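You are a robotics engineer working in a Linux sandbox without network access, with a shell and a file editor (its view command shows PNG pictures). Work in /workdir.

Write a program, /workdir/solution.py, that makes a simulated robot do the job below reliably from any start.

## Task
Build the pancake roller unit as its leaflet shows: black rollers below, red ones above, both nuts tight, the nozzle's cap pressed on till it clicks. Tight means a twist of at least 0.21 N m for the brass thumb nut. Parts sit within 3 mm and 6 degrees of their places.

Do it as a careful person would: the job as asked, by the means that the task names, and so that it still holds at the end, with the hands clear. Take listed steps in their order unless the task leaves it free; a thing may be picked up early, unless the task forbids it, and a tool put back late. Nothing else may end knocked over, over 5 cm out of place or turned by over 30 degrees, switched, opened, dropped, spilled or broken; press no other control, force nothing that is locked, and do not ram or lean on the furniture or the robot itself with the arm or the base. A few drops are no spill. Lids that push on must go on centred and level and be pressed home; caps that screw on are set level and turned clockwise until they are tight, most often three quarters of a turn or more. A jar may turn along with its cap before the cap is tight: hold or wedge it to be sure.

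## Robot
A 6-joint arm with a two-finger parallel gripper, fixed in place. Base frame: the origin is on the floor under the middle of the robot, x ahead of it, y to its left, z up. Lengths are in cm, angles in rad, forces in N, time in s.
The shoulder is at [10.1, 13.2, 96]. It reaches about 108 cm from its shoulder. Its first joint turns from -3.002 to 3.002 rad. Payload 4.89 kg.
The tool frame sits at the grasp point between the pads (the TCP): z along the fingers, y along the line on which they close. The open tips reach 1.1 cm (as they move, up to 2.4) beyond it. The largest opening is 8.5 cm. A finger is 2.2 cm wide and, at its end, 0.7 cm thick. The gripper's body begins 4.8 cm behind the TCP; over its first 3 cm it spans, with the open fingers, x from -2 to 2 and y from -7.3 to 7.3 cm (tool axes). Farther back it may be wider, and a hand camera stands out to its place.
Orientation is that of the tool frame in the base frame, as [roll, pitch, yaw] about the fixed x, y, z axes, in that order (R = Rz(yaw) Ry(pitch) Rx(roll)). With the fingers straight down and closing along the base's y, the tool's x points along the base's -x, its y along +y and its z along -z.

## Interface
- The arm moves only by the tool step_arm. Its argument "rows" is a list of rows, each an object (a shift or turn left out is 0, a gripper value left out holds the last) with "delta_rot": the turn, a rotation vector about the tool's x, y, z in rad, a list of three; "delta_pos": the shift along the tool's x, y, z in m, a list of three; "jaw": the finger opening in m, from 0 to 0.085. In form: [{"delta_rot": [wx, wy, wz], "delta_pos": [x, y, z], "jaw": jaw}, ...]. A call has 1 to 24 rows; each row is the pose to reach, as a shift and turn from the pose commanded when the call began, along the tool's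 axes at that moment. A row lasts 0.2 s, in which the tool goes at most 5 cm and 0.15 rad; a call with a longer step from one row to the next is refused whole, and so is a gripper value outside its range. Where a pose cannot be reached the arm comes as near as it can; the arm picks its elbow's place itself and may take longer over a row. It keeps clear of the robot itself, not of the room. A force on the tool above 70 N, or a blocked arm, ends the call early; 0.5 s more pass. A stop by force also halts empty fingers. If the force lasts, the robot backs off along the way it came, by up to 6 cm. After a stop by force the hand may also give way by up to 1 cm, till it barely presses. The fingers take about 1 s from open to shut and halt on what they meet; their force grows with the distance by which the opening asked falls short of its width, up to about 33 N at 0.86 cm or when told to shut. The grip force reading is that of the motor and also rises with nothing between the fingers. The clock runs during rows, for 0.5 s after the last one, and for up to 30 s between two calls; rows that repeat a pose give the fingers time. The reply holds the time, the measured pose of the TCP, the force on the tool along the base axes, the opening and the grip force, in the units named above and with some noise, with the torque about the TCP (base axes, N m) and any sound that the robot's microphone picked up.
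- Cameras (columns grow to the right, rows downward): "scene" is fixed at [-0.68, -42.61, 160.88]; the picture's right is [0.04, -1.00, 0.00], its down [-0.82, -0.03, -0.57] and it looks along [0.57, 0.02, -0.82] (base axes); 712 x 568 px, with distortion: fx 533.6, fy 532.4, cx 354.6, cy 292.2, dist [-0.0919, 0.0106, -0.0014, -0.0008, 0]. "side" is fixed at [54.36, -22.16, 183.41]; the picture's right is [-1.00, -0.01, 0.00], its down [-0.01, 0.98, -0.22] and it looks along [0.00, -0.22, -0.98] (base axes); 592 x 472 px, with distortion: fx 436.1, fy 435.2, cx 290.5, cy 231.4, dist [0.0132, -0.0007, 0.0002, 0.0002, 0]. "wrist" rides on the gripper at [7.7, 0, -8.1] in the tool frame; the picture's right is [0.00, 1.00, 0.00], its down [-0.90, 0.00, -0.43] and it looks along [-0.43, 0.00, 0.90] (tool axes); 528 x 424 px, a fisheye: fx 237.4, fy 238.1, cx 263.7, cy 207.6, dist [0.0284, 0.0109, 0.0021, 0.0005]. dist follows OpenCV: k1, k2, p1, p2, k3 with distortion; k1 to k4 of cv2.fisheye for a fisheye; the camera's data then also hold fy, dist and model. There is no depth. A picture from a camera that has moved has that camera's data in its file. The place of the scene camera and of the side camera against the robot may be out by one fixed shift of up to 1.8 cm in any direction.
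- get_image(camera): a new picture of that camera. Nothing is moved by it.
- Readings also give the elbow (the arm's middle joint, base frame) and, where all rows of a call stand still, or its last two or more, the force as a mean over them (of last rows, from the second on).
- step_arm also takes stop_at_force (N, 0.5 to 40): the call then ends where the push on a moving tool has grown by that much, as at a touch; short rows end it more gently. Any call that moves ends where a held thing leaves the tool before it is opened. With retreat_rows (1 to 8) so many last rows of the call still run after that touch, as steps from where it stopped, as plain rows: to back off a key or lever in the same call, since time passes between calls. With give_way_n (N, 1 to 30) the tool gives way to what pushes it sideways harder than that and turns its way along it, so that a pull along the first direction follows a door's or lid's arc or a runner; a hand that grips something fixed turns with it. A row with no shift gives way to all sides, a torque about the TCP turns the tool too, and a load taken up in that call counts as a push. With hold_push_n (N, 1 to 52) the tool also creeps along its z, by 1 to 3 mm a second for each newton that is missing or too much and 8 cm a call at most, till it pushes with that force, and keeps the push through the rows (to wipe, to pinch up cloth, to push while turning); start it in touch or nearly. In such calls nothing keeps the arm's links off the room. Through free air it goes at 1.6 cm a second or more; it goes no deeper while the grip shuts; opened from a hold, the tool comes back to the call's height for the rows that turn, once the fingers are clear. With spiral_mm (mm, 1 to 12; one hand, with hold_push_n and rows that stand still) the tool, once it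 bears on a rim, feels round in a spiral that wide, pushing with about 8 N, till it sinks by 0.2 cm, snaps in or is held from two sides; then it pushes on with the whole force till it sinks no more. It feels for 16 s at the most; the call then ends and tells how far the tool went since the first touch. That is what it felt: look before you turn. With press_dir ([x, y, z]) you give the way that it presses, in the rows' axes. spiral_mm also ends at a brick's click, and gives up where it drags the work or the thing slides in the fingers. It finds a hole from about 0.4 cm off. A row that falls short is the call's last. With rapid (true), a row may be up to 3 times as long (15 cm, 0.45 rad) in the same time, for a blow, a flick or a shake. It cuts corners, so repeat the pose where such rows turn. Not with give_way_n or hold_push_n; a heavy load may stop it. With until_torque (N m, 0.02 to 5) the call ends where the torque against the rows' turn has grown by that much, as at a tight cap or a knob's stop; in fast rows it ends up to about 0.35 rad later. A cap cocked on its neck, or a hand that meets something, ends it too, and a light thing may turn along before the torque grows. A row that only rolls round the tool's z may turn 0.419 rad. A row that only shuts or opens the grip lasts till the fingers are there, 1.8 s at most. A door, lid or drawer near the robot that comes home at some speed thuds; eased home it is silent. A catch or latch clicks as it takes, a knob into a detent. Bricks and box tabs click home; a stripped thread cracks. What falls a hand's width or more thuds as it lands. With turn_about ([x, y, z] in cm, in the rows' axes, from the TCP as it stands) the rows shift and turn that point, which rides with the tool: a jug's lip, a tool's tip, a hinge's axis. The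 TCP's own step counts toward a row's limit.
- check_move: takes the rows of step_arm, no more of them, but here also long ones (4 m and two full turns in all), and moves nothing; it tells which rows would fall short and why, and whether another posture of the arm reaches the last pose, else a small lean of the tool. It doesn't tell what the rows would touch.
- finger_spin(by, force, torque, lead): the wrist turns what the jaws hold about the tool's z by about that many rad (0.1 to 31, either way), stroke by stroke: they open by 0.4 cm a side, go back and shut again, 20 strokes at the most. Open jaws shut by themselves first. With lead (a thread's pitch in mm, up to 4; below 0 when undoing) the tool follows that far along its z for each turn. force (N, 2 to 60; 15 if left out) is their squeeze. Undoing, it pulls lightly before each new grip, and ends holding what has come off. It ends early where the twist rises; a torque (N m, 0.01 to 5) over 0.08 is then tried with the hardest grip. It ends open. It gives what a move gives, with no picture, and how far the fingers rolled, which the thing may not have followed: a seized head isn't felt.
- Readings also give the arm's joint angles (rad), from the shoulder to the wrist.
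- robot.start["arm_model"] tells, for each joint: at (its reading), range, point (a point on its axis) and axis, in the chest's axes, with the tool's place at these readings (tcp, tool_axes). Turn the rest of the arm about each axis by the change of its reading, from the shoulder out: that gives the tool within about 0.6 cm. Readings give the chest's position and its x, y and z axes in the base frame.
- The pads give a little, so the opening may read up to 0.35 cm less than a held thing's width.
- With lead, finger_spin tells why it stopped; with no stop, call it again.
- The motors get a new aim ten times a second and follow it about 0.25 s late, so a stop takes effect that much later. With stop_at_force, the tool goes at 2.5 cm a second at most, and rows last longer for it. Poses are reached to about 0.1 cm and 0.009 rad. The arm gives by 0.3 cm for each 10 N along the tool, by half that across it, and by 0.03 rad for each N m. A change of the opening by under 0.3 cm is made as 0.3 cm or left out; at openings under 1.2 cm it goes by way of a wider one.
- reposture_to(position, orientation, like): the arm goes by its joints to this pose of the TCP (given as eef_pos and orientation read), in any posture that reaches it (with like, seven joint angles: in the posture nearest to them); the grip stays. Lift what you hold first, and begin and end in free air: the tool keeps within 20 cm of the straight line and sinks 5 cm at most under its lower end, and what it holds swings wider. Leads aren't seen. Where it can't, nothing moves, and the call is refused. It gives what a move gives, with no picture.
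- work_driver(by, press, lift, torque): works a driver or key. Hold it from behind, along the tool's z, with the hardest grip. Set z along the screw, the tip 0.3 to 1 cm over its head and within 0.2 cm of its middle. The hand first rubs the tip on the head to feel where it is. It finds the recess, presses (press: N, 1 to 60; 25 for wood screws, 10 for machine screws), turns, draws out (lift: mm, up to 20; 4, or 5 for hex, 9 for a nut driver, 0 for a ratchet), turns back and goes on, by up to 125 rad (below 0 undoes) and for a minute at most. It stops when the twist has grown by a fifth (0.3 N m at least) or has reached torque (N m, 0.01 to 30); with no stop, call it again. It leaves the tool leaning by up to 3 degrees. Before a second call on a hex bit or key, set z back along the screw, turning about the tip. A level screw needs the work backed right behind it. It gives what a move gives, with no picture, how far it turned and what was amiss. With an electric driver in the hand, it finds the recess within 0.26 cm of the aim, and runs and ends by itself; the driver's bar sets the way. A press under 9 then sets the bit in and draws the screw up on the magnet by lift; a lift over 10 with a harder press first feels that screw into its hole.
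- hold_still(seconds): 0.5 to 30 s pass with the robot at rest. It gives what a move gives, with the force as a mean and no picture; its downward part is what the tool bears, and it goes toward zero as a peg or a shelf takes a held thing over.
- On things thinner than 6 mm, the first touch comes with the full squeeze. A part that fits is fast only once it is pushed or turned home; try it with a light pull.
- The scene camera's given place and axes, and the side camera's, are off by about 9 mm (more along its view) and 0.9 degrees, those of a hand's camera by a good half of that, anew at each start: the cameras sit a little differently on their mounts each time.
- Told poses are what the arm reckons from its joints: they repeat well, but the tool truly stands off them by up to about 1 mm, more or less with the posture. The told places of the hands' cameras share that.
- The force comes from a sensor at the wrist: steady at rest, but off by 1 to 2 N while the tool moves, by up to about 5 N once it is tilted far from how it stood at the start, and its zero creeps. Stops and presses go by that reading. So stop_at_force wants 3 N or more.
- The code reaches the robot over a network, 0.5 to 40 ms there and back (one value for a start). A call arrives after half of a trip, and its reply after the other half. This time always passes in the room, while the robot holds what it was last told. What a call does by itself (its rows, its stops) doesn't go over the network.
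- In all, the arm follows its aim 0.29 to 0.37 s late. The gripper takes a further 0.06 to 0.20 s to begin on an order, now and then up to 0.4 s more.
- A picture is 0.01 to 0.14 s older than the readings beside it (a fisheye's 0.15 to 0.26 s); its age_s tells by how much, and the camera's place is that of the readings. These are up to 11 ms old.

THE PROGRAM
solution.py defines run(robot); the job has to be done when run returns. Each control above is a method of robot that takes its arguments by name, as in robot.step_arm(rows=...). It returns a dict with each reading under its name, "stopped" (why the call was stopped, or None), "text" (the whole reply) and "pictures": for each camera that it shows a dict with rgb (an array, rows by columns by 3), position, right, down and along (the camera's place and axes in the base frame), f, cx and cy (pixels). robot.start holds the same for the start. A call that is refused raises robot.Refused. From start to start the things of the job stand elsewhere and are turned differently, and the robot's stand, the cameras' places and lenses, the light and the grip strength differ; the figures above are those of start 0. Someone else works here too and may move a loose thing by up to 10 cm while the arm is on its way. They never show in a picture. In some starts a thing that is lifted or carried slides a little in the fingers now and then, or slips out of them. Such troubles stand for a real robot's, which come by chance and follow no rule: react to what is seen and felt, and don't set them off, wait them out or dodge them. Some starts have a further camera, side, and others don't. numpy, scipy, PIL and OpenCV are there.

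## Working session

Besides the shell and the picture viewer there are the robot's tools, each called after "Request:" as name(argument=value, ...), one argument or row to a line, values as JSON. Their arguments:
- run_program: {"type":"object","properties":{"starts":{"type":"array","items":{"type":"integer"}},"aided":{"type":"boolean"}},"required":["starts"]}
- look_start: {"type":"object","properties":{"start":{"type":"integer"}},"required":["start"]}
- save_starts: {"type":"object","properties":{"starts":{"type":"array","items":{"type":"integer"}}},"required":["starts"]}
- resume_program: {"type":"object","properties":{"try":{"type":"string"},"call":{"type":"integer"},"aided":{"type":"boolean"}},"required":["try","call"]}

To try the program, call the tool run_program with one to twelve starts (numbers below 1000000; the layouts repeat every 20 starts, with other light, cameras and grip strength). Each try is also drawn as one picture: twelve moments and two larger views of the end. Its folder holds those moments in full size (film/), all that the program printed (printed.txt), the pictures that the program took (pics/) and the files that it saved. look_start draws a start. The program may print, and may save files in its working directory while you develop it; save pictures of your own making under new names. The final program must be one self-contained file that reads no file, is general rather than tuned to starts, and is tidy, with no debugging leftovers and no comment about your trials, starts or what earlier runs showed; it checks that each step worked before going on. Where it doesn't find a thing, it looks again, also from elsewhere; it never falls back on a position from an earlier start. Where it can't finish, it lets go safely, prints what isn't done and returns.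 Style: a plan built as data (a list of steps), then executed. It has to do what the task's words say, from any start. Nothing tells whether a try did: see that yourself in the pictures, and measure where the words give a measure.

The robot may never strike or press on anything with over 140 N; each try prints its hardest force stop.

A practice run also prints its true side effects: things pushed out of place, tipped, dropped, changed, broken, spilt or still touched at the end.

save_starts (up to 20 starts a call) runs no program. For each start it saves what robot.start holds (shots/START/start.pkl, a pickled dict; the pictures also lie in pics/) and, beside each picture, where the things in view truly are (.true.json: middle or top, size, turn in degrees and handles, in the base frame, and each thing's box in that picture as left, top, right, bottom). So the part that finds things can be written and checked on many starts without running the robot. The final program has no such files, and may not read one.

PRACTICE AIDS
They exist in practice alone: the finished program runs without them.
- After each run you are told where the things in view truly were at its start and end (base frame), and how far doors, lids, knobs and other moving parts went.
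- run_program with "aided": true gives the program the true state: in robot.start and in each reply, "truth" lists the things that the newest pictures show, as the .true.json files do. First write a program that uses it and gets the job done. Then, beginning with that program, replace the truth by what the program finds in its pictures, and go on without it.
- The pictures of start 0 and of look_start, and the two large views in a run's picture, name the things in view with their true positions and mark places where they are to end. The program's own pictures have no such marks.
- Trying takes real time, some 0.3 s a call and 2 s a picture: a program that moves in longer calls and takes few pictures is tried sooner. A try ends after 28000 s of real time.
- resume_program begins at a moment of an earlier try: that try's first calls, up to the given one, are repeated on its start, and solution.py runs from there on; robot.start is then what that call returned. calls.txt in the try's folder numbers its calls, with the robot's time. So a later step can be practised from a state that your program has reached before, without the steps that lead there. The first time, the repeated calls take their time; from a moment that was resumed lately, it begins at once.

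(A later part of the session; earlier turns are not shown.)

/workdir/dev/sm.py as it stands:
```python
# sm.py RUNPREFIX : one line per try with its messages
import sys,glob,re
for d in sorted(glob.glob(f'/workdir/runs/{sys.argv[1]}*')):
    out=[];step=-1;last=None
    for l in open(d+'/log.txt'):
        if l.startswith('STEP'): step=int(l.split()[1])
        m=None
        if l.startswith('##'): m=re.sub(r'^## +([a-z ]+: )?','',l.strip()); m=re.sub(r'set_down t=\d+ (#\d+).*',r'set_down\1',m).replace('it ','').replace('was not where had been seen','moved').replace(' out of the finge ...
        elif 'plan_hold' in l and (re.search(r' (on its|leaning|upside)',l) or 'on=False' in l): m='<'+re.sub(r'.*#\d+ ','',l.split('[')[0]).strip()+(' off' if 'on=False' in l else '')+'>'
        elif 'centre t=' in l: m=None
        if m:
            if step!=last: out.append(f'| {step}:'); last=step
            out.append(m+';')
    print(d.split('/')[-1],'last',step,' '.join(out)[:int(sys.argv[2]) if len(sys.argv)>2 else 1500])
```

Request:
run_program(
  starts=[60,62,63,67,71,73],
)

```text
start 60: the program ran to its end; ended at 2010 s after 647 calls; force stops 0; side effects: ru nozzle on the floor; picture: runs/037_start60/film.png
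truly, at the start (base frame, cm): roller frame middle [64.7, -44.9, 80.6], turned -135.0 degrees; crumb pan middle [77.5, -13.5, 74.9], turned -112.0 degrees; black roller middle [93.3, -23.3, 76.5], turned -135.0 degrees; black roller middle [84.6, -32.1, 76.5], turned -135.0 degrees; red roller middle [80.2, -36.5, 76.5], turned -135.0 degrees; red roller middle [89.0, -27.7, 76.5], turned -135.0 degrees; blue spacer middle [58.9, -32.2, 75.6], turned -80.0 degrees; blue spacer middle [59.7, -62.3, 75.6], turned -27.0 degrees; blue spacer middle [28.0, -62.9, 75.6], turned 134.0 degrees; blue spacer middle [50.3, -53.0, 75.6], turned 96.0 degrees; yellow wiper middle [35.8, -56.4, 75.3], turned 100.0 degrees; keeper bar middle [76.1, -55.9, 74.5], turned -130.0 degrees; keeper bar middle [61.8, -78.9, 74.5], turned -41.0 degrees; white bridge middle [40.2, -71.6, 74.5], turned 66.0 degrees; batter nozzle middle [44.8, -63.2, 76.4], turned 53.0 degrees; brass thumb nut middle [61.5, -24.4, 74.8], turned 32.0 degrees
truly, at the end (base frame, cm): roller frame middle [64.7, -44.9, 80.6], turned -135.0 degrees; crumb pan middle [64.7, -44.9, 75.9], turned -135.0 degrees; black roller middle [61.3, -48.3, 79.0], turned -135.0 degrees; black roller middle [68.0, -41.5, 79.0], turned -135.0 degrees; red roller middle [68.2, -41.5, 83.2], turned -135.0 degrees; red roller middle [61.4, -48.3, 83.2], turned -135.0 degrees; blue spacer middle [63.8, -37.2, 81.1], turned 45.0 degrees; blue spacer middle [65.6, -52.7, 81.1], turned -135.0 degrees; blue spacer middle [56.9, -43.9, 81.1], turned 45.0 degrees; blue spacer middle [72.5, -45.9, 81.1], turned -135.0 degrees; yellow wiper middle [59.6, -50.3, 82.3], turned 45.0 degrees; keeper bar middle [60.3, -40.4, 84.3], turned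 -135.0 degrees; keeper bar middle [69.1, -49.3, 84.3], turned -135.0 degrees; white bridge middle [64.7, -45.0, 85.3], turned 45.0 degrees; batter nozzle middle [6.4, -79.7, 1.5], turned 61.0 degrees; brass thumb nut middle [69.1, -49.3, 86.6], turned -26.0 degrees
Stopped: GIVEN UP. Not done: nozzle, cap

start 62: the program ran to its end; ended at 3095 s after 999 calls; force stops 0; side effects: ru nozzle on the floor; picture: runs/037_start62/film.png
truly, at the start (base frame, cm): roller frame middle [68.2, -41.4, 80.6], turned -135.0 degrees; crumb pan middle [77.3, -14.0, 74.9], turned -138.0 degrees; black roller middle [95.5, -18.8, 76.5], turned -116.0 degrees; black roller middle [90.0, -29.9, 76.5], turned -116.0 degrees; red roller middle [87.3, -35.5, 76.5], turned -116.0 degrees; red roller middle [92.8, -24.3, 76.5], turned -116.0 degrees; blue spacer middle [51.2, -43.3, 75.6], turned 6.0 degrees; blue spacer middle [44.4, -46.0, 75.6], turned 151.0 degrees; blue spacer middle [38.3, -48.2, 75.6], turned -116.0 degrees; blue spacer middle [45.8, -61.4, 75.6], turned 72.0 degrees; yellow wiper middle [51.5, -54.1, 75.3], turned -75.0 degrees; keeper bar middle [54.0, -64.1, 74.5], turned -135.0 degrees; keeper bar middle [60.9, -71.6, 74.5], turned 68.0 degrees; white bridge middle [38.0, -62.8, 74.5], turned 30.0 degrees; batter nozzle middle [77.0, -57.4, 76.4], turned -112.0 degrees; brass thumb nut middle [81.1, -48.6, 74.8], turned 76.0 degrees
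truly, at the end (base frame, cm): roller frame middle [68.2, -41.4, 80.6], turned -135.0 degrees; crumb pan middle [68.3, -41.4, 75.9], turned -135.0 degrees; black roller middle [64.9, -44.8, 79.0], turned -135.0 degrees; black roller middle [71.6, -38.0, 79.0], turned -135.0 degrees; red roller middle [71.7, -38.0, 83.2], turned -135.0 degrees; red roller middle [64.8, -44.8, 83.2], turned -135.0 degrees; blue spacer middle [60.5, -40.4, 81.1], turned -135.0 degrees; blue spacer middle [69.2, -49.1, 81.1], turned -135.0 degrees; blue spacer middle [67.3, -33.6, 81.1], turned 45.0 degrees; blue spacer middle [76.0, -42.3, 81.1], turned -135.0 degrees; yellow wiper middle [63.0, -46.6, 82.3], turned -135.0 degrees; keeper bar middle [63.9, -37.0, 84.3], turned 45.0 degrees; keeper bar middle [72.6, -45.7, 84.3], turned 45.0 degrees; white bridge middle [68.2, -41.4, 85.3], turned 45.0 degrees; batter nozzle middle [31.2, -11.5, 1.5], turned 10.0 degrees; brass thumb nut middle [63.9, -37.0, 86.6], turned 174.0 degrees
Stopped: GIVEN UP. Not done: nozzle, cap

start 63: the program ran to its end; ended at 2724 s after 947 calls; force stops 0; side effects: none; picture: runs/037_start63/film.png
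truly, at the start (base frame, cm): roller frame middle [66.7, -44.0, 80.6], turned -43.0 degrees; crumb pan middle [67.0, -17.4, 74.9], turned -148.0 degrees; black roller middle [91.9, -21.7, 76.5], turned -136.0 degrees; black roller middle [82.9, -30.3, 76.5], turned -136.0 degrees; red roller middle [78.5, -34.6, 76.5], turned -136.0 degrees; red roller middle [87.4, -26.0, 76.5], turned -136.0 degrees; blue spacer middle [32.0, -59.3, 75.6], turned -49.0 degrees; blue spacer middle [36.0, -70.2, 75.6], turned -133.0 degrees; blue spacer middle [48.4, -53.5, 75.6], turned 154.0 degrees; blue spacer middle [43.4, -54.9, 75.6], turned 105.0 degrees; yellow wiper middle [48.4, -40.8, 75.3], turned -45.0 degrees; keeper bar middle [39.4, -60.5, 74.5], turned 133.0 degrees; keeper bar middle [56.0, -62.9, 74.5], turned 44.0 degrees; white bridge middle [62.8, -80.8, 74.5], turned -62.0 degrees; batter nozzle middle [22.5, -52.1, 76.4], turned 73.0 degrees; brass thumb nut middle [51.4, -26.3, 74.8], turned 35.0 degrees
truly, at the end (base frame, cm): roller frame middle [66.7, -44.0, 80.6], turned -43.0 degrees; crumb pan middle [66.7, -44.1, 75.9], turned 137.0 degrees; black roller middle [70.2, -47.4, 79.0], turned 137.0 degrees; black roller middle [63.1, -40.8, 79.0], turned 137.0 degrees; red roller middle [63.1, -40.7, 83.2], turned 137.0 degrees; red roller middle [70.1, -47.4, 83.2], turned 137.0 degrees; blue spacer middle [58.9, -45.3, 81.1], turned -43.0 degrees; blue spacer middle [74.4, -42.7, 81.1], turned 137.0 degrees; blue spacer middle [65.9, -51.8, 81.1], turned 137.0 degrees; blue spacer middle [67.4, -36.2, 81.1], turned -43.0 degrees; yellow wiper middle [72.1, -49.1, 82.3], turned 137.0 degrees; keeper bar middle [62.5, -48.6, 84.3], turned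 137.0 degrees; keeper bar middle [70.9, -39.5, 84.3], turned 137.0 degrees; white bridge middle [66.6, -44.1, 85.3], turned 138.0 degrees; batter nozzle middle [66.7, -44.1, 86.0], turned 104.0 degrees; brass thumb nut middle [70.9, -39.5, 86.6], turned 17.0 degrees

start 67: the program ran to its end; ended at 4421 s after 1523 calls; force stops 0; side effects: none; picture: runs/037_start67/film.png
truly, at the start (base frame, cm): roller frame middle [60.1, -39.9, 80.6], turned -140.0 degrees; crumb pan middle [69.2, -8.0, 74.9], turned -120.0 degrees; black roller middle [88.7, -15.8, 76.5], turned -128.0 degrees; black roller middle [81.0, -25.5, 76.5], turned -128.0 degrees; red roller middle [77.1, -30.4, 76.5], turned -128.0 degrees; red roller middle [84.8, -20.7, 76.5], turned -128.0 degrees; blue spacer middle [42.9, -59.4, 75.6], turned 56.0 degrees; blue spacer middle [59.4, -22.7, 75.6], turned 79.0 degrees; blue spacer middle [38.9, -39.7, 75.6], turned -90.0 degrees; blue spacer middle [26.2, -44.6, 75.6], turned 57.0 degrees; yellow wiper middle [23.2, -53.0, 75.3], turned -147.0 degrees; keeper bar middle [49.4, -73.7, 74.5], turned 32.0 degrees; keeper bar middle [47.7, -64.7, 74.5], turned -135.0 degrees; white bridge middle [38.9, -54.4, 74.5], turned -45.0 degrees; batter nozzle middle [49.1, -53.0, 76.4], turned 126.0 degrees; brass thumb nut middle [46.6, -26.9, 74.8], turned 132.0 degrees
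truly, at the end (base frame, cm): roller frame middle [60.1, -39.9, 80.6], turned -140.0 degrees; crumb pan middle [60.2, -40.0, 75.9], turned -140.0 degrees; black roller middle [56.5, -43.0, 79.0], turned -140.0 degrees; black roller middle [63.8, -36.9, 79.0], turned -140.0 degrees; red roller middle [77.1, -30.4, 76.6], turned -129.0 degrees; red roller middle [85.3, -21.1, 76.5], turned -129.0 degrees; blue spacer middle [52.5, -38.3, 81.1], turned 40.0 degrees; blue spacer middle [67.8, -41.6, 81.1], turned -140.0 degrees; blue spacer middle [71.7, -34.5, 75.3], turned 3.0 degrees; blue spacer middle [59.8, -32.2, 81.1], turned -140.0 degrees; yellow wiper middle [23.2, -53.0, 75.3], turned -147.0 degrees; keeper bar middle [49.4, -73.7, 74.5], turned 32.0 degrees; keeper bar middle [47.7, -64.7, 74.5], turned -135.0 degrees; white bridge middle [38.9, -54.4, 74.5], turned -45.0 degrees; batter nozzle middle [49.1, -53.0, 76.4], turned 126.0 degrees; brass thumb nut middle [46.6, -26.9, 74.8], turned 132.0 degrees
Stopped: the spacer could not be fitted. Not done: spacer, red roller, red roller, wiper, keeper bar, keeper bar, bridge, thumb nut, thumb nut, nozzle, cap

start 71: the program ran to its end; ended at 3508 s after 1130 calls; force stops 0; side effects: ru cap on the floor; picture: runs/037_start71/film.png
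truly, at the start (base frame, cm): roller frame middle [63.0, -42.8, 80.6], turned -141.0 degrees; crumb pan middle [72.0, -13.6, 74.9], turned -139.0 degrees; black roller middle [91.2, -17.5, 76.5], turned -135.0 degrees; black roller middle [82.4, -26.2, 76.5], turned -135.0 degrees; red roller middle [78.0, -30.6, 76.5], turned -135.0 degrees; red roller middle [86.8, -21.9, 76.5], turned -135.0 degrees; blue spacer middle [38.4, -42.9, 75.6], turned -53.0 degrees; blue spacer middle [57.6, -58.7, 75.6], turned -26.0 degrees; blue spacer middle [51.7, -52.1, 75.6], turned -41.0 degrees; blue spacer middle [24.6, -59.5, 75.6], turned -70.0 degrees; yellow wiper middle [32.9, -53.7, 75.3], turned -46.0 degrees; keeper bar middle [44.5, -66.3, 74.5], turned 35.0 degrees; keeper bar middle [49.8, -70.2, 74.5], turned -138.0 degrees; white bridge middle [40.1, -58.2, 74.5], turned -56.0 degrees; batter nozzle middle [64.0, -59.5, 76.4], turned 19.0 degrees; brass thumb nut middle [61.0, -23.5, 74.8], turned 30.0 degrees
truly, at the end (base frame, cm): roller frame middle [63.0, -42.7, 80.6], turned -142.0 degrees; crumb pan middle [62.9, -42.7, 75.9], turned -142.0 degrees; black roller middle [59.3, -45.7, 79.0], turned -141.0 degrees; black roller middle [66.8, -39.8, 79.0], turned -141.0 degrees; red roller middle [66.8, -39.6, 83.2], turned -142.0 degrees; red roller middle [59.2, -45.7, 83.2], turned -142.0 degrees; blue spacer middle [63.0, -34.9, 81.1], turned 38.0 degrees; blue spacer middle [55.4, -40.9, 81.1], turned 38.0 degrees; blue spacer middle [70.7, -44.6, 81.1], turned 38.0 degrees; blue spacer middle [63.1, -50.5, 81.1], turned -142.0 degrees; yellow wiper middle [57.3, -47.4, 82.3], turned -142.0 degrees; keeper bar middle [59.2, -37.8, 84.3], turned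 -141.0 degrees; keeper bar middle [66.8, -47.5, 84.3], turned -142.0 degrees; white bridge middle [63.0, -42.8, 85.3], turned 39.0 degrees; batter nozzle middle [63.0, -42.6, 86.0], turned 38.0 degrees; brass thumb nut middle [59.2, -37.8, 86.6], turned -7.0 degrees
Stopped: the cap could not be fitted. Not done: cap

start 73: the program ran to its end; ended at 679 s after 270 calls; force stops 0; side effects: ru spacer3 on the floor; picture: runs/037_start73/film.png
truly, at the start (base frame, cm): roller frame middle [59.1, -48.3, 80.6], turned -136.0 degrees; crumb pan middle [70.9, -18.8, 74.9], turned -127.0 degrees; black roller middle [90.3, -29.9, 76.5], turned -150.0 degrees; black roller middle [79.5, -36.1, 76.5], turned -150.0 degrees; red roller middle [74.1, -39.2, 76.5], turned -150.0 degrees; red roller middle [84.9, -33.0, 76.5], turned -150.0 degrees; blue spacer middle [47.1, -66.0, 75.6], turned -55.0 degrees; blue spacer middle [35.1, -53.5, 75.6], turned -42.0 degrees; blue spacer middle [47.8, -61.0, 75.6], turned -85.0 degrees; blue spacer middle [27.6, -67.4, 75.6], turned 153.0 degrees; yellow wiper middle [38.8, -58.2, 75.3], turned -42.0 degrees; keeper bar middle [46.9, -71.2, 74.5], turned -135.0 degrees; keeper bar middle [54.9, -84.1, 74.5], turned 88.0 degrees; white bridge middle [38.0, -67.1, 74.5], turned -39.0 degrees; batter nozzle middle [44.3, -40.4, 76.4], turned 138.0 degrees; brass thumb nut middle [52.4, -37.0, 74.8], turned -122.0 degrees
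truly, at the end (base frame, cm): roller frame middle [59.1, -48.3, 80.6], turned -136.0 degrees; crumb pan middle [59.1, -48.3, 75.9], turned -135.0 degrees; black roller middle [55.7, -51.7, 79.0], turned -136.0 degrees; black roller middle [62.5, -45.0, 79.0], turned -135.0 degrees; red roller middle [74.2, -39.2, 76.5], turned -150.0 degrees; red roller middle [84.9, -33.0, 76.5], turned -150.0 degrees; blue spacer middle [51.3, -47.2, 81.1], turned -135.0 degrees; blue spacer middle [58.2, -40.5, 81.1], turned -135.0 degrees; blue spacer middle [66.8, -49.4, 81.1], turned 44.0 degrees; blue spacer middle [-9.9, -46.0, 0.9], turned 111.0 degrees; yellow wiper middle [38.8, -58.2, 75.3], turned -42.0 degrees; keeper bar middle [46.9, -71.2, 74.5], turned -135.0 degrees; keeper bar middle [54.9, -84.1, 74.5], turned 88.0 degrees; white bridge middle [38.0, -67.1, 74.5], turned -39.0 degrees; batter nozzle middle [44.3, -40.4, 76.4], turned 138.0 degrees; brass thumb nut middle [52.4, -37.0, 74.8], turned -122.0 degrees
Stopped: GIVEN UP. Not done: spacer, red roller, red roller, wiper, keeper bar, keeper bar, bridge, thumb nut, thumb nut, nozzle, cap
```

```bash
cd /workdir; python3 dev/sm.py 037 1500; grep -h "carry" runs/037*/log.txt | awk '{print $2}' | sort | uniq -c
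```

```text
037_start60 last 15 | 4: DROP; | 5: <spacer on its face>; set_down#154; | 6: DROP; <spacer on its edge off>; set_down#200; <spacer on its edge>; set_down#214; | 9: DROP; <wiper on its side>; set_down#289; <wiper on its end>; set_down#305; | 11: DROP; | 13: DROP; | 14: <thumb nut upside down>; set_down#437; <thumb nut on its side>; set_down#460; | 15: DROP; the hand cannot get at it; the hand cannot get at it; was not found; Stopped: GIVEN UP. Not done: nozzle, cap;
037_start62 last 15 | 4: DROP; <spacer on its face>; set_down#135; | 5: moved; | 6: <spacer on its face>; set_down#192; DROP; <spacer on its face off>; set_down#222; <spacer on its face>; set_down#236; | 9: DROP; | 10: moved; | 11: DROP; <keeper bar on its edge>; set_down#378; | 13: DROP; | 14: <thumb nut leaning off>; set_down#475; <thumb nut upside down>; set_down#497; <thumb nut on its side>; set_down#520; | 15: DROP; the hand cannot get at it; the hand cannot get at it; was not found; the hand cannot get at it; the hand cannot get at it; None; the hand cannot get at it; the hand cannot get at it; None; the hand cannot get at it; Stopped: GIVEN UP. Not done: nozzle, cap;
037_start63 last 16 | 4: DROP; <spacer on its face>; set_down#182; | 5: <spacer on its face>; set_down#211; | 6: DROP; <spacer on its edge off>; set_down#256; <spacer on its edge>; set_down#269; | 9: DROP; <wiper on its side>; set_down#344; <wiper on its end>; set_down#360; | 11: DROP; <keeper bar on its edge>; set_down#421; | 12: <bridge off>; the fingers did not close on it; <bridge off>; set_down#471; | 13: DROP; | 14: <thumb nut on its side off>; set_down#549; <thumb nut on its side>; set_down#563; | 15: DROP; <nozzle on its side off>; moved; the hand cannot get at it; the hand cannot get at it; (array([ 97.43, -22.31,  79.69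]), array([0.96, 0.  , 0.3 ]), array([3.54, 3.54, 0.  ])); moved; <nozzle leaning off>; set_down#796; <nozzle leaning>; set_down#810; | 16: DROP; <cap on its side>; set_down#862; <cap upside down>; set_down#884; <cap on its side>; set_down#908;
037_start67 last 6 | 4: DROP; moved; <spacer on its face>; set_down#146; | 6: <red roller off>; set_down#189; <red roller off>; set_down#201; <red roller off>; set_down#213; <red roller off>; set_down#225; <red roller off>; set_down#237; <red roller off>; set_down#249; <red roller off>; set_down#261; <red roller off>; set_down#273; no grip suits its seat; <red roller off>; set_down#285; <red roller off>; set_down#297; <red roller off>; set_down#309; <red roller off>; set_down#321; <red roller off>; set_down#333; <red roller off>; set_down#345; <red roller off>; set_down#357; <red roller off>; set_down#369; no grip suits its seat; <red roller off>; set_down#381; <red roller off>; set_down#393; <red roller off>; set_down#405; <red roller off>; set_down#417; <red roller off>; set_down#429; <red roller off>; set_down#441; <red roller off>; set_down#453; <red roller off>; set_down#465; no grip suits its seat; <red roller off>; set_down#477; <red roller off>; set_down#489; <red roller off>; set_down#501; <red roller off>; set_down#513; <red roller off>; set_down#525; <red roller off>; set_down#537; <red roller off>; set_down#549; <red roller off>; set_down#561; no grip suits its seat; <red roller off>; set_down#573; <red roller off>; set_down#585; <red roller off>; set_down#597; <red roller off>; set_down#609; <red roller off>; set_down#621; <red roller off>; set_down#633; <red roller off>; set_down#645; <red roller off>; set_down#657; no grip suits its seat; <red roller off>; set_down#669; <red roll
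037_start71 last 16 | 4: DROP; | 6: <spacer on its face>; set_down#168; DROP; <spacer on its face>; set_down#199; | 9: DROP; <wiper on its side off>; set_down#275; <wiper on its side>; set_down#288; <wiper on its end>; set_down#303; | 11: DROP; | 13: DROP; | 14: <thumb nut on its side off>; set_down#437; <thumb nut on its side>; set_down#452; moved; | 15: DROP; <nozzle on its side>; set_down#526; | 16: DROP; was not found; <cap on its side off>; the fingers did not close on it; the hand cannot get at it; the hand cannot get at it; the hand cannot get at it; None; the hand cannot get at it; None; the hand cannot get at it; the hand cannot get at it; None; the hand cannot get at it; the hand cannot get at it; <cap on its side>; the fingers did not close on it; <cap on its side>; the fingers did not close on it; the hand cannot get at it; Stopped: the cap could not be fitted. Not done: cap;
037_start73 last 6 | 4: DROP; | 6: was not found; Stopped: GIVEN UP. Not done: spacer, red roller, red roller, wiper, keeper bar, keeper bar, bridge, thumb nut, thumb nut, nozzle, cap;
     14 high
    137 low
```

```bash
cd /workdir; ls; wc -l src/*; cat mk.py
```

```text
dev
mk.py
pics
runs
shots
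solution.py
src
start0
t1.py
   68 src/a_geom.py
  145 src/b_shape.py
  202 src/c_parts.py
  136 src/d_view.py
  163 src/e_fit.py
  146 src/f_arm.py
  271 src/g_grip.py
  509 src/h_job.py
   49 src/i_plan.py
 1689 total
import sys,glob,pickle
src=''.join(open(f).read() for f in sorted(glob.glob('/workdir/src/[a-z]_*.py')))
a=sys.argv[1:]
if a!=['final']:
    st=open(glob.glob(f'/workdir/runs/{a[0]}*/state{a[1]}.pkl')[0],'rb').read() if a else None
    if st: print('resume call',pickle.loads(st)['n'])
    import os
    src+=f'\nHOOK={os.environ.get("HOOK","")!r}\nSTATE={st!r}\nLAST={int(a[2]) if len(a)>2 else 99}\n'+open('/workdir/dev/trace.py').read()
open('/workdir/solution.py','w').write(src)
```

```bash
cd /workdir; cat src/h_job.py
```

```text
# --------------------------------------------------------------------- job

BENCH_GUESS = 74.0
CRUISE, HOVER, GAP, LEEWAY, SEATED_WITHIN, PAD_GIVE = 17.5, 4.0, 0.6, 0.3, 0.25, 0.03
REACH_ROUND_FRAME = 58
NUT_TWIST, NUT_PITCH = 0.3, 1.0
SEARCH_ORDER = (RED, BLACK, SPACER, WIPER, CAP, NUT, BRIDGE, PAN, KEEPER, STAND, NOZZLE)


class Job:
    """The skills that build the unit."""

    def __init__(self, robot):
        self.robot, self.arm, self.bench = robot, Arm(robot), Bench(BENCH_GUESS)
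        self.mount = np.eye(4)
        self.held, self.hold = None, None
        self.last_seen = None  # where to look for a part that has gone astray
        self.misses = []  # where the hand has failed to take a part

    # ---- moving

    def follow(self, path, jaw=None, rest=0, **options):
        """Runs through the poses and checks that what was held still is."""
        arrived = self.arm.follow(path, jaw, rest, **options)
        if self.held and jaw is None and self.arm.opening < self.hold.opening - 0.25:
            self.held = None
            raise Lost("it slipped out of the fingers", (self.arm.pose @ inv(self.hold.tool))[:3, 3])
        return arrived

    def move(self, path, jaw=None, rest=0):
        if not self.follow(joined([self.arm.aim] + path), jaw, rest):
            why = self.arm.reply["stopped"]
            raise Trouble(f"the arm was {why}") if why else OutOfReach("a pose was out of reach")
        if rest:
            self.arm.settle()

    def load(self, hand):
        """The shapes that move with the hand, and their poses."""
        shapes = [(hand_shape(round(self.arm.opening, 1)), hand)]
        return shapes + ([(self.held.shape, hand @ inv(self.hold.tool))] if self.held else [])

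    def rise(self, hand, height=CRUISE):
        """Poses from hand up to where it and its load are that high over the bench, by default clear of the unit."""
        bottom = min(lowest(shape, T) for shape, T in self.load(hand))
        return upward(hand, max(0.0, self.bench.height + height - bottom))

    def travel(self, target, jaw=None):
        """Up, across and down to the target, round the leaflet if need be."""
        up, down = self.rise(self.arm.aim), self.rise(target)
        tall = [body for body in self.bench.fixed if body.kind is LEAFLET]
        routes = [sweep(up[-1], down[-1])]
        for back in (5, 10, 20):
            a, b = (shifted(T, back * unit((SHOULDER - T[:3, 3]) * [1, 1, 0])) for T in (up[-1], down[-1]))
            routes.append(sweep(a, b))
        across = max(routes, key=lambda route: min(
            [1.5] + [clearance(shape, T, tall) for hand in route for shape, T in self.load(hand)]))
        if jaw is not None and len(up) > 2:
            self.move(up[1:])
            up = up[-1:]
        self.move(up[1:] + across + down[::-1], jaw, rest=1)

    def is_clear(self, hand):
        bench = self.bench
        gaps = [min(clearance(shape, T, bench.bodies), lowest(shape, T) - bench.height) for shape, T in self.load(hand)]
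        return min(gaps) > 2 and bench.effort(hand, self.arm.opening, 0, bench.bodies) < np.inf

    def carry_low(self, target):
        """Takes the held part to the target as low as the way is free, where a slip does least harm."""
        for height in (5, 9):
            up, down = self.rise(self.arm.aim, height), self.rise(target, height)
            across = sweep(up[-1], down[-1])
            if all(map(self.is_clear, across)):
                return self.move(up[1:] + across + down[::-1], rest=1)
        return self.travel(target)

    def lift(self, height):
        self.move(upward(self.arm.aim, max(height, 0.0))[1:], rest=1)

    def lower(self, target, force, step=0.4):
        """Comes straight down to the target unless something is in the way; the height that is left."""
        path = upward(target, max(0.0, self.arm.aim[2, 3] - target[2, 3]))[::-1]
        if norm((path[0] - self.arm.aim)[:3, 3]) > 0.3:
            self.move(path[:1], rest=1)
        self.follow(joined([self.arm.aim] + path, step), rest=1, stop_at_force=force)
        return self.arm.pose[2, 3] - target[2, 3]

    def press(self, path, force, **options):
        """Runs through the poses while pressing down with the force."""
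        self.follow(path, rest=1, hold_push_n=force, press_dir=(-self.arm.aim[2, :3]).tolist(), **options)
        self.arm.aim = self.arm.pose

    def set_jaw(self, opening):
        self.follow([self.arm.aim], np.clip(opening, 0, 8.5), rest=5)

    # ---- looking

    def look(self):
        view = View(self.robot.get_image(camera="wrist")["pictures"]["wrist"], self.mount)
        view.blockers = [(hand_shape(round(self.arm.opening, 1), False), self.arm.pose, 0.1)]
        view.blockers += [(shape, T, 0.2) for shape, T in self.load(self.arm.pose)[1:]]
        return view

    def scan(self, points, height=25):
        """Views from above the points of the bench, or from as near to that as is free."""
        views = []
        for point in points:
            outward = unit((point - SHOULDER) * [1, 1, 0])
            place = np.r_[(point + 7 * outward)[:2], self.bench.height + height]
            hand = drawn_in(hand_pose(place, np.arctan2(-outward[1], -outward[0]), -0.17))
            while clearance(hand_shape(8.5), hand, self.bench.fixed) < 2.5:
                hand = shifted(hand, -2 * outward)
            with suppress(OutOfReach):
                self.travel(hand, None if self.held or self.arm.opening > 8 else 8.5)
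                views.append(self.look())
        return views

    def sight_frame(self):
        """Roughly where the scene camera shows the frame's walls; else where that camera looks."""
        view = View(self.robot.start["pictures"]["scene"])
        ahead = view.eye + view.pose[:3, 2] * (self.bench.height + 6 - view.eye[2]) / view.pose[2, 2]
        points = ahead + square(50, 0.5)
        walls = view.likeness(((-0.3, -0.08), (-0.1, 0.05), (-9, 0.4)))
        share = cv2.GaussianBlur(view.sample(view.project(points), walls) * view.shows(points), (0, 0), 10)
        share *= norm((points - SHOULDER)[..., :2]) < EASY_REACH
        return points[np.unravel_index(share.argmax(), share.shape)] if share.max() > 0.1 else ahead

    def find_frame(self, views, centre, half):
        """Finds the frame and, along with it, a first estimate of the camera's mount."""
        start = self.mount.copy()
        for body in islice(candidates(FRAME, views, np.r_[centre[:2], self.bench.height], half, []), 3):
            if fit(body, views, spreads=WIDE, mount=self.mount) > 0.45:
                self.bench.frame = body
                return True
            self.mount[:] = start
        return False

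    def fit_mount(self, views):
        return fit(self.bench.frame, views, spreads=WIDE, mount=self.mount)

    def calibrate(self, views):
        """Fits the camera's mount and the frame to views from all sides, and feels for its height."""
        frame = self.bench.frame
        hands = [hand_pose(self.bench.middle + (CRUISE + 1.5) * Z - 3 * heading(yaw), yaw)
                 for yaw in yaw_of(frame.pose) + 0.3 + np.arange(4) * np.pi / 2]
        for hand in sorted(hands, key=roll_of):
            roll = roll_of(hand)
            self.travel(hand @ pose(yaw=np.clip(roll, -2.8, 2.8) - roll))
            views.append(self.look())
        self.fit_mount(views)
        turned = Body(FRAME.shape, frame.pose @ pose(yaw=np.pi))
        if fit(turned, views) > fit(frame, views):
            frame.pose = turned.pose
        self.feel_height()
        if self.fit_mount(views) < 0.5:
            raise Trouble("the frame could not be measured")

    def feel_height(self):
        """Touches the top of a wall with the shut fingertips."""
        spots = [self.bench.frame.pose @ hand_pose((-7.2, y * WALL_Y, WALL_TOP + tip_reach(0)), yaw)
                 for y in SIDES for yaw in (0, np.pi)]
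        spot = min(spots, key=lambda T: abs(roll_of(T)) + 9 * (not reachable(shifted(T, 3 * Z))))
        self.travel(shifted(spot, 2.5 * Z), 0)
        left = self.lower(shifted(spot, -2 * Z), 3, 0.12)
        if not 0.2 < left < 4:
            raise Trouble("the frame's wall was not felt where it was seen")
        self.bench.height += left - 2
        for body in self.bench.bodies:
            body.pose = shifted(body.pose, (left - 2) * Z)

    def survey(self):
        """Finds the frame, the leaflet and the parts."""
        bench, centre = self.bench, self.sight_frame()
        views = self.scan(fan(centre, (-28,), (-42, -21, 0, 20, 40)))
        if not self.find_frame(views, centre, 30):
            views += self.scan(fan(centre, (-15,), (60, 30, 10, -10, -30, -50)))
            if not self.find_frame(views, centre, 60):
                raise Trouble("the frame was not found")
        views += self.scan(fan(bench.middle, (-9,), (40, 20, 0, -20, -40)))
        self.fit_mount(views)
        bench.fixed = find([LEAFLET], 1, views, bench.middle, REACH_ROUND_FRAME, [bench.frame])
        views += self.scan(fan(bench.middle, (10,), (-44, -24, 0, 18, 36)))
        self.calibrate(views)
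        bench.fixed = find([LEAFLET], 1, views, bench.middle, REACH_ROUND_FRAME, [bench.frame])
        for kind in SEARCH_ORDER:
            self.take_stock([kind], views, bench.middle, REACH_ROUND_FRAME)
        bench.fixed += [Body(cradle_shape(), body.pose) for body in bench.loose if body.kind.rest]
        bench.mark_worktop()

    def take_stock(self, kinds, views, centre, half, slack=ON_BENCH, lifts=(0,)):
        """Adds the things of one sort, in any of these stances, that were missing and that the views show."""
        bench, sort = self.bench, kinds[0].upright
        wanted = max(1, sum(step.kind is sort for step in PLAN))
        missing = wanted - sum(body.kind is not None and body.kind.upright is sort for body in bench.bodies)
        if missing <= 0:
            return []
        others = [body for body in bench.bodies if body.kind or not sort.rest]
        found = find(kinds, missing, views, np.r_[centre[:2], bench.height], half, others, slack, lifts)
        (bench.loose if sort in GRIPS else bench.fixed).extend(found)
        return found

    def find_strays(self, kind, views, centre, half):
        """Takes stock of parts that may have fallen over, on the bench and failing that on other things."""
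        return (self.take_stock(stances(kind), views, centre, half, ASKEW if kind.rest else ON_BENCH)
                + self.take_stock(stances(kind), views, centre, half, ASKEW, (0.7, 1.5, 2.6)))

    def search_near(self, step, point):
        """Takes stock anew of the step's parts round a point, and of others there that have been moved.

        The result is whether more of the step's parts were found than were known.
        """
        bench, kind, known = self.bench, step.kind, self.bench.parts(step.kind)
        views = self.scan(fan(point, (-7, 5), (-7, 7)), CRUISE + 3)
        doubtful = [body for body in bench.loose if norm(body.pose[:2, 3] - point[:2]) < 16
                    and (body in known or measure(body, views, [ON_BENCH], bench.others(body)) < 0.35)]
        bench.loose = [body for body in bench.loose if body not in doubtful]
        seated = Body(kind.shape, shifted(bench.seat(step), step.proud * Z), kind)
        if norm(point[:2] - seated.pose[:2, 3]) < 3 and measure(seated, views, (SEATED, COCKED), bench.bodies) > 0.45:
            bench.loose.append(seated)
        for sort in dict.fromkeys([kind] + [body.kind.upright for body in doubtful]):
            self.find_strays(sort, views, point, 20 + sort.radius)
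        return len(bench.parts(kind)) > len(known)

    def locate(self, step):
        """Looks for a part that is missing: where it was last seen, all over the bench, and at its seat."""
        bench, point, self.last_seen = self.bench, self.last_seen, None
        if bench.parts(step.kind) if point is None else self.search_near(step, point):
            return
        points = fan(bench.middle, (-28, -10, 8, 24), (-48, -28, -9, 9, 28, 48))
        views = self.scan(points[bench.worktop.distance(points * [1, 1, 0] + bench.height * Z) < 10])
        for body in self.find_strays(step.kind, views, bench.middle, REACH_ROUND_FRAME):
            self.search_near(step, body.pose[:3, 3])
        if not (bench.parts(step.kind) or self.search_near(step, bench.seat(step)[:3, 3])):
            raise Trouble("it was not found")

    def track_frame(self, view):
        """Corrects the frame's place by a view; False if it is not about where it was."""
        frame = Body(FRAME.shape, self.bench.frame.pose)
        if measure(frame, [view], [(0.3, 0.3, 0.02, 1e-4, 1e-4, 0.02)], self.bench.others(self.bench.frame)) < 0.4:
            return False
        self.bench.place_frame(frame.pose)
        return True

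    def find_frame_again(self):
        bench = self.bench
        views = self.scan(fan(bench.middle, (-14, 0), (-12, 12)))
        for body in islice(candidates(FRAME, views, bench.middle, 28, []), 5):
            if (inv(body.pose) @ bench.frame.pose)[0, 0] < 0:
                body.pose = body.pose @ pose(yaw=np.pi)
            if fit(body, views, spreads=WIDE, others=[bench.carried(part, body.pose) for part in bench.built]) > 0.45:
                bench.place_frame(body.pose)
                return

    # ---- taking

    def work_free(self, step):
        """Draws a part that the hand has twice failed to take into the open, with the shut fingertips."""
        for part in self.bench.parts(step.kind):
            stuck = sum(norm(place - part.pose[:3, 3]) < 1 for place in self.misses) >= 2
            if stuck and (drag := self.bench.choose_drag(part)):
                hand, shift = drag
                self.misses, self.last_seen = [], part.pose[:3, 3] + shift
                self.travel(upward(hand, HOVER)[-1], 0)
                self.lower(shifted(hand, -0.8 * Z), 3, 0.15)
                self.press([self.arm.aim] * 5 + straight(self.arm.aim, shifted(self.arm.aim, shift), 0.35), 5)
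                return

    def plan_hold(self, step):
        """The nearest part for the step that the hand can get at, or else one that is in the way, and how."""
        self.locate(step)
        bench, parts = self.bench, self.bench.parts(step.kind)
        parts = list(filter(bench.in_unit, parts)) or parts
        for purpose, part in product((step, None), parts):
            if hold := bench.choose_hold(part, purpose):
                return part, hold
        for part in chain.from_iterable(map(bench.in_the_way, parts)):
            if hold := bench.choose_hold(part):
                return part, hold
        raise Lost("the hand cannot get at it", parts[0].pose[:3, 3])

    def take(self, step):
        """Picks up a part for the step, and checks it by sight before and after unless the unit hides it.

        A hold that turns out other than planned serves only to move the part.
        """
        bench, (part, hold) = self.bench, self.plan_hold(step)
        hover = max(HOVER, part.shape.hull[:, 2].max() - hold.grip.tips + 1.5)
        self.travel(upward(hold.hand, hover)[-1], hold.opening)
        bench.loose.remove(part)
        before, view = part.pose, self.look()
        if bench.in_sight(part, view) and measure(part, [view], [ON_BENCH], bench.bodies, slides=SLIDES) < 0.4:
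            raise Lost("it was not where it had been seen", before[:3, 3])
        change = part.pose @ inv(before) if part.kind.period else pose((part.pose - before)[:3, 3])
        hand = change @ hold.hand
        if self.lower(hand, 6) > 0.3:
            raise Lost("the fingers met something on the way down", before[:3, 3])
        self.set_jaw(hold.grip.width - hold.grip.squeeze)
        width = self.arm.opening + PAD_GIVE
        if width < hold.grip.width - hold.grip.squeeze + 0.18 or np.abs(widths(part.kind) - width).min() > 0.22:
            self.set_jaw(hold.opening)
            raise Lost("the fingers did not close on it", before[:3, 3])
        miss = inv(hand) @ self.arm.pose
        tool = hold.tool @ pose(miss[:3, 3] * [1, 0, 1], rotvec=rotvec_of(miss) * Y)
        self.held, self.hold = part, replace(hold, tool=tool, opening=self.arm.opening)
        view, support = self.sight_held()
        if abs(width - hold.grip.width) > 0.22 or support < 0.3 and bench.in_sight(part, view):
            self.hold.grip, self.hold.gets_on = replace(hold.grip, width=width), False

    def sight_held(self):
        """Measures how the held part lies in the fingers, where it may slide; the view and its support."""
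        view, part, hand = self.look(), self.held, self.arm.pose
        unhindered = copy(view)
        unhindered.blockers = view.blockers[:1]
        part.pose = hand @ inv(self.hold.tool)
        pads = hand @ pose((tip_reach(self.arm.opening) - 0.5) * Z)
        support = measure(part, [unhindered], (IN_GRIP, SLID), self.bench.bodies, pads, SLIDES)
        if support >= 0.3:
            self.hold.tool = inv(part.pose) @ hand
        return view, support

    def let_go(self):
        """Opens the fingers a little; the part that they held."""
        part, grip, self.held = self.held, self.hold.grip, None
        part.pose = self.arm.pose @ inv(self.hold.tool)
        self.bench.loose.append(part)
        self.set_jaw(grip.width + grip.release)
        return part

    def set_down(self, step=None):
        """Puts the held part on the bench, and rights it on the way if it had fallen over."""
        part, hold = self.held, self.hold
        righting = part.kind.righted and hold.gets_on
        if righting:
            hold.tool, hold.gets_on = inv(part.kind.fall) @ hold.tool, False
            part.kind, part.shape = part.kind.righted, part.kind.righted.shape
        spot = self.bench.resting_place(part, hold, step)
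        self.carry_low(upward(spot @ hold.tool, 5.5)[-1])
        _, support = self.sight_held()
        self.lower(shifted(spot @ hold.tool, 1.0 * Z), 4)
        self.lower(shifted(spot @ hold.tool, -0.5 * Z), 3, 0.1)
        self.let_go()
        part.pose = spot
        self.set_jaw(hold.grip.width + hold.grip.play)
        if support < 0.45 or righting and (part.kind not in GRIPS or not part.kind.upright.period):
            self.bench.loose.remove(part)
            self.last_seen = spot[:3, 3]

    def fetch(self, step):
        """Ends with a part for the step in a grip that suits its seat."""
        for _ in range(8):
            self.take(step)
            if self.hold.gets_on and self.held.kind is step.kind:
                return
            self.set_down(step)
        raise Trouble("no grip suits its seat")

    # ---- fitting

    def insert(self, step):
        """Brings the held part over its seat, aims by sight, and lowers it by touch."""
        bench, hold = self.bench, self.hold
        conditions = hold.grip.width + hold.grip.release, step.rise, bench.bodies, LEEWAY
        seat = shifted(bench.seat(step), step.short * Z)
        turn = inv(seat) @ bench.easiest(step.kind, seat, hold.tool, *conditions)[1]

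        def hand(height):
            return shifted(bench.seat(step) @ turn @ hold.tool, (step.short + height) * Z)

        self.travel(upward(hand(step.rise), 2.5)[-1])
        self.lower(hand(step.rise), step.force)
        for attempt in range(4):
            view, support = self.sight_held()
            if not self.track_frame(view):
                self.find_frame_again()
                raise Trouble("the frame was not where it had been seen")
            if support < 0.3 or bench.effort(hand(0), *conditions) == np.inf:
                raise Trouble("it has slid too far in the fingers")
            self.move([hand(step.rise)])
            left = self.lower(hand(-0.1), step.force, 0.3) - 0.1
            if left > SEATED_WITHIN + step.proud and not step.short and (attempt or step.kind.radius < 3):
                self.press([self.arm.aim], 10, spiral_mm=4)
                left = self.arm.pose[2, 3] - hand(0)[2, 3]
            if left < SEATED_WITHIN + step.proud:
                return
            self.lift(step.rise - left)
        raise Trouble("it does not go in")

    def inspect(self, step, part, proud=0.0):
        """Lifts the hand off a part that was left in the unit, and measures it; whether it is seen there."""
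        self.lift(min(step.rise, 4) + 2.5)
        view = self.look()
        self.track_frame(view)
        part.pose = self.bench.seat_for(step, part, proud)
        return measure(part, [view], (SEATED, COCKED), self.bench.others(part)) >= 0.4

    def put_in(self, step, play):
        """Seats a part for the step, unless one has fallen into the seat; one that sits badly stays loose."""
        bench = self.bench
        if self.held:
            self.set_down(step)
        self.locate(step)
        part = next((part for part in bench.parts(step.kind) if bench.sits_well(step, part, step.proud, play)), None)
        if not part:
            self.work_free(step)
            self.fetch(step)
            self.arm.sounds.clear()
            self.insert(step)
            part = self.let_go()
            if not self.inspect(step, part, step.proud):
                bench.loose.remove(part)
                raise Lost("it is not seen in its seat", bench.seat(step)[:3, 3])
            if not bench.sits_well(step, part, step.proud, play):
                raise Trouble("it sits badly")
        bench.loose.remove(part)
        bench.built.append(part)
        return part

    # ---- finishing

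    def upright_over(self, point, opening, yaws=np.arange(24) * np.pi / 12):
        """Brings the hand, fingers down, to 2.5 cm over where its tips are at the point."""
        bench = self.bench
        hands = [hand_pose(point + tip_reach(opening) * Z, yaw) for yaw in yaws]
        hand = min(hands, key=lambda T: bench.effort(T, opening, 2.5, bench.fixed + [bench.frame])
                   + norm(rotvec_of(inv(T) @ self.arm.aim)) / 20)
        self.lift(max(point[2] + 5, bench.height + CRUISE) - self.arm.aim[2, 3])
        self.move(sweep(self.arm.aim, shifted(hand, max(2.5, self.arm.aim[2, 3] - hand[2, 3]) * Z)), opening)
        self.move([shifted(hand, 2.5 * Z)], rest=1)
        return hand

    def centre(self, step, wiper):
        """Pushes the wiper along its slots, by the end that sticks out, if it is off the middle."""
        frame = self.bench.frame.pose
        offset = (inv(frame) @ wiper.pose)[1, 3]
        if abs(offset) > 0.15:
            outward = np.sign(offset) * frame[:3, 1]
            point = apply(frame, (WIPER_X, 0, WALL_TOP - 1.0)) + (WIPER_END + FINGER_HALF + 1.2) * outward
            hand = self.upright_over(point, 0, yaw_of(frame) + np.array(SIDES) * np.pi / 2)
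            self.lower(hand, 5)
            self.follow(straight(hand, shifted(hand, -1.2 * outward), 0.1), rest=2, stop_at_force=6)
            self.move([hand])
            self.lift(3)
            self.move([shifted(self.arm.aim, -(WIPER_END + FINGER_HALF + 1.2) * outward)], 4)

    def tighten(self, step, nut):
        """Spins a nut down its stud until the twist is reached."""
        grip = GRIPS[NUT][0]
        hand = self.upright_over(nut.pose[:3, 3] + grip.tips * Z, grip.width + 1.2)
        self.track_frame(self.look())
        hand[:2, 3] = self.bench.seat(step)[:2, 3]
        self.move([shifted(hand, 2 * Z)])
        for _ in range(8):
            self.lower(hand, 6)
            reply = self.arm.read(self.robot.finger_spin(by=31, force=15, torque=NUT_TWIST, lead=NUT_PITCH))
            self.arm.aim = self.arm.pose
            if "rose to the torque" in (reply["stopped"] or ""):
                return
            hand = hand_pose(np.r_[hand[:2, 3], self.arm.pose[2, 3]], yaw_of(self.arm.pose))
        raise Trouble("the nut does not come tight")

    def snap_on(self, step, cap):
        """Presses the cap with the shut fingertips, harder and harder, until it clicks."""
        hand = self.upright_over(self.bench.seat(step)[:3, 3] + (CAP_TOP + step.proud) * Z, 0)
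        self.lower(shifted(hand, -0.6 * Z), 4, 0.15)
        for _ in range(25):
            if "snap" in self.arm.sounds:
                self.lift(0.5)
                self.set_jaw(GRIPS[CAP][0].width + 1)
                return
            if self.arm.reply["force"][2] > 55:
                break
            self.move([shifted(self.arm.aim, -0.2 * Z)], rest=2)
        raise Trouble("the cap does not click")

    def finish(self, step, part):
        """Centres, tightens or presses a seated part, and checks that it is home."""
        step.finish(self, step, part)
        if not (self.inspect(step, part) and self.bench.sits_well(step, part, 0.0, 0.35)):
            raise Trouble("it is not seen to be home")

    # ---- building

    def persist(self, step, attempts, action):
        """The result of an action, which is told the number of the attempt and started over after a mishap."""
        for attempt in range(attempts):
            try:
                return action(attempt)
            except Trouble as trouble:
                print(f"{step.kind.name}: {trouble}")
                if isinstance(trouble, Lost):
                    self.last_seen = trouble.near
                    self.misses.append(trouble.near)
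        raise Trouble(f"the {step.kind.name} could not be fitted")

    def build(self, step):
        """Does one step of the plan."""
        self.misses = []
        part = self.persist(step, 14, lambda attempt: self.put_in(step, step.play + 0.015 * attempt))
        if step.finish:
            self.persist(step, 3, lambda attempt: self.finish(step, part))

    def stand_clear(self):
        """Puts down what is still held, and lifts the hand off the work."""
        if self.held:
            with suppress(Lost):
                self.set_down()
        self.move(self.rise(self.arm.aim)[1:])
        self.lift(5)
```

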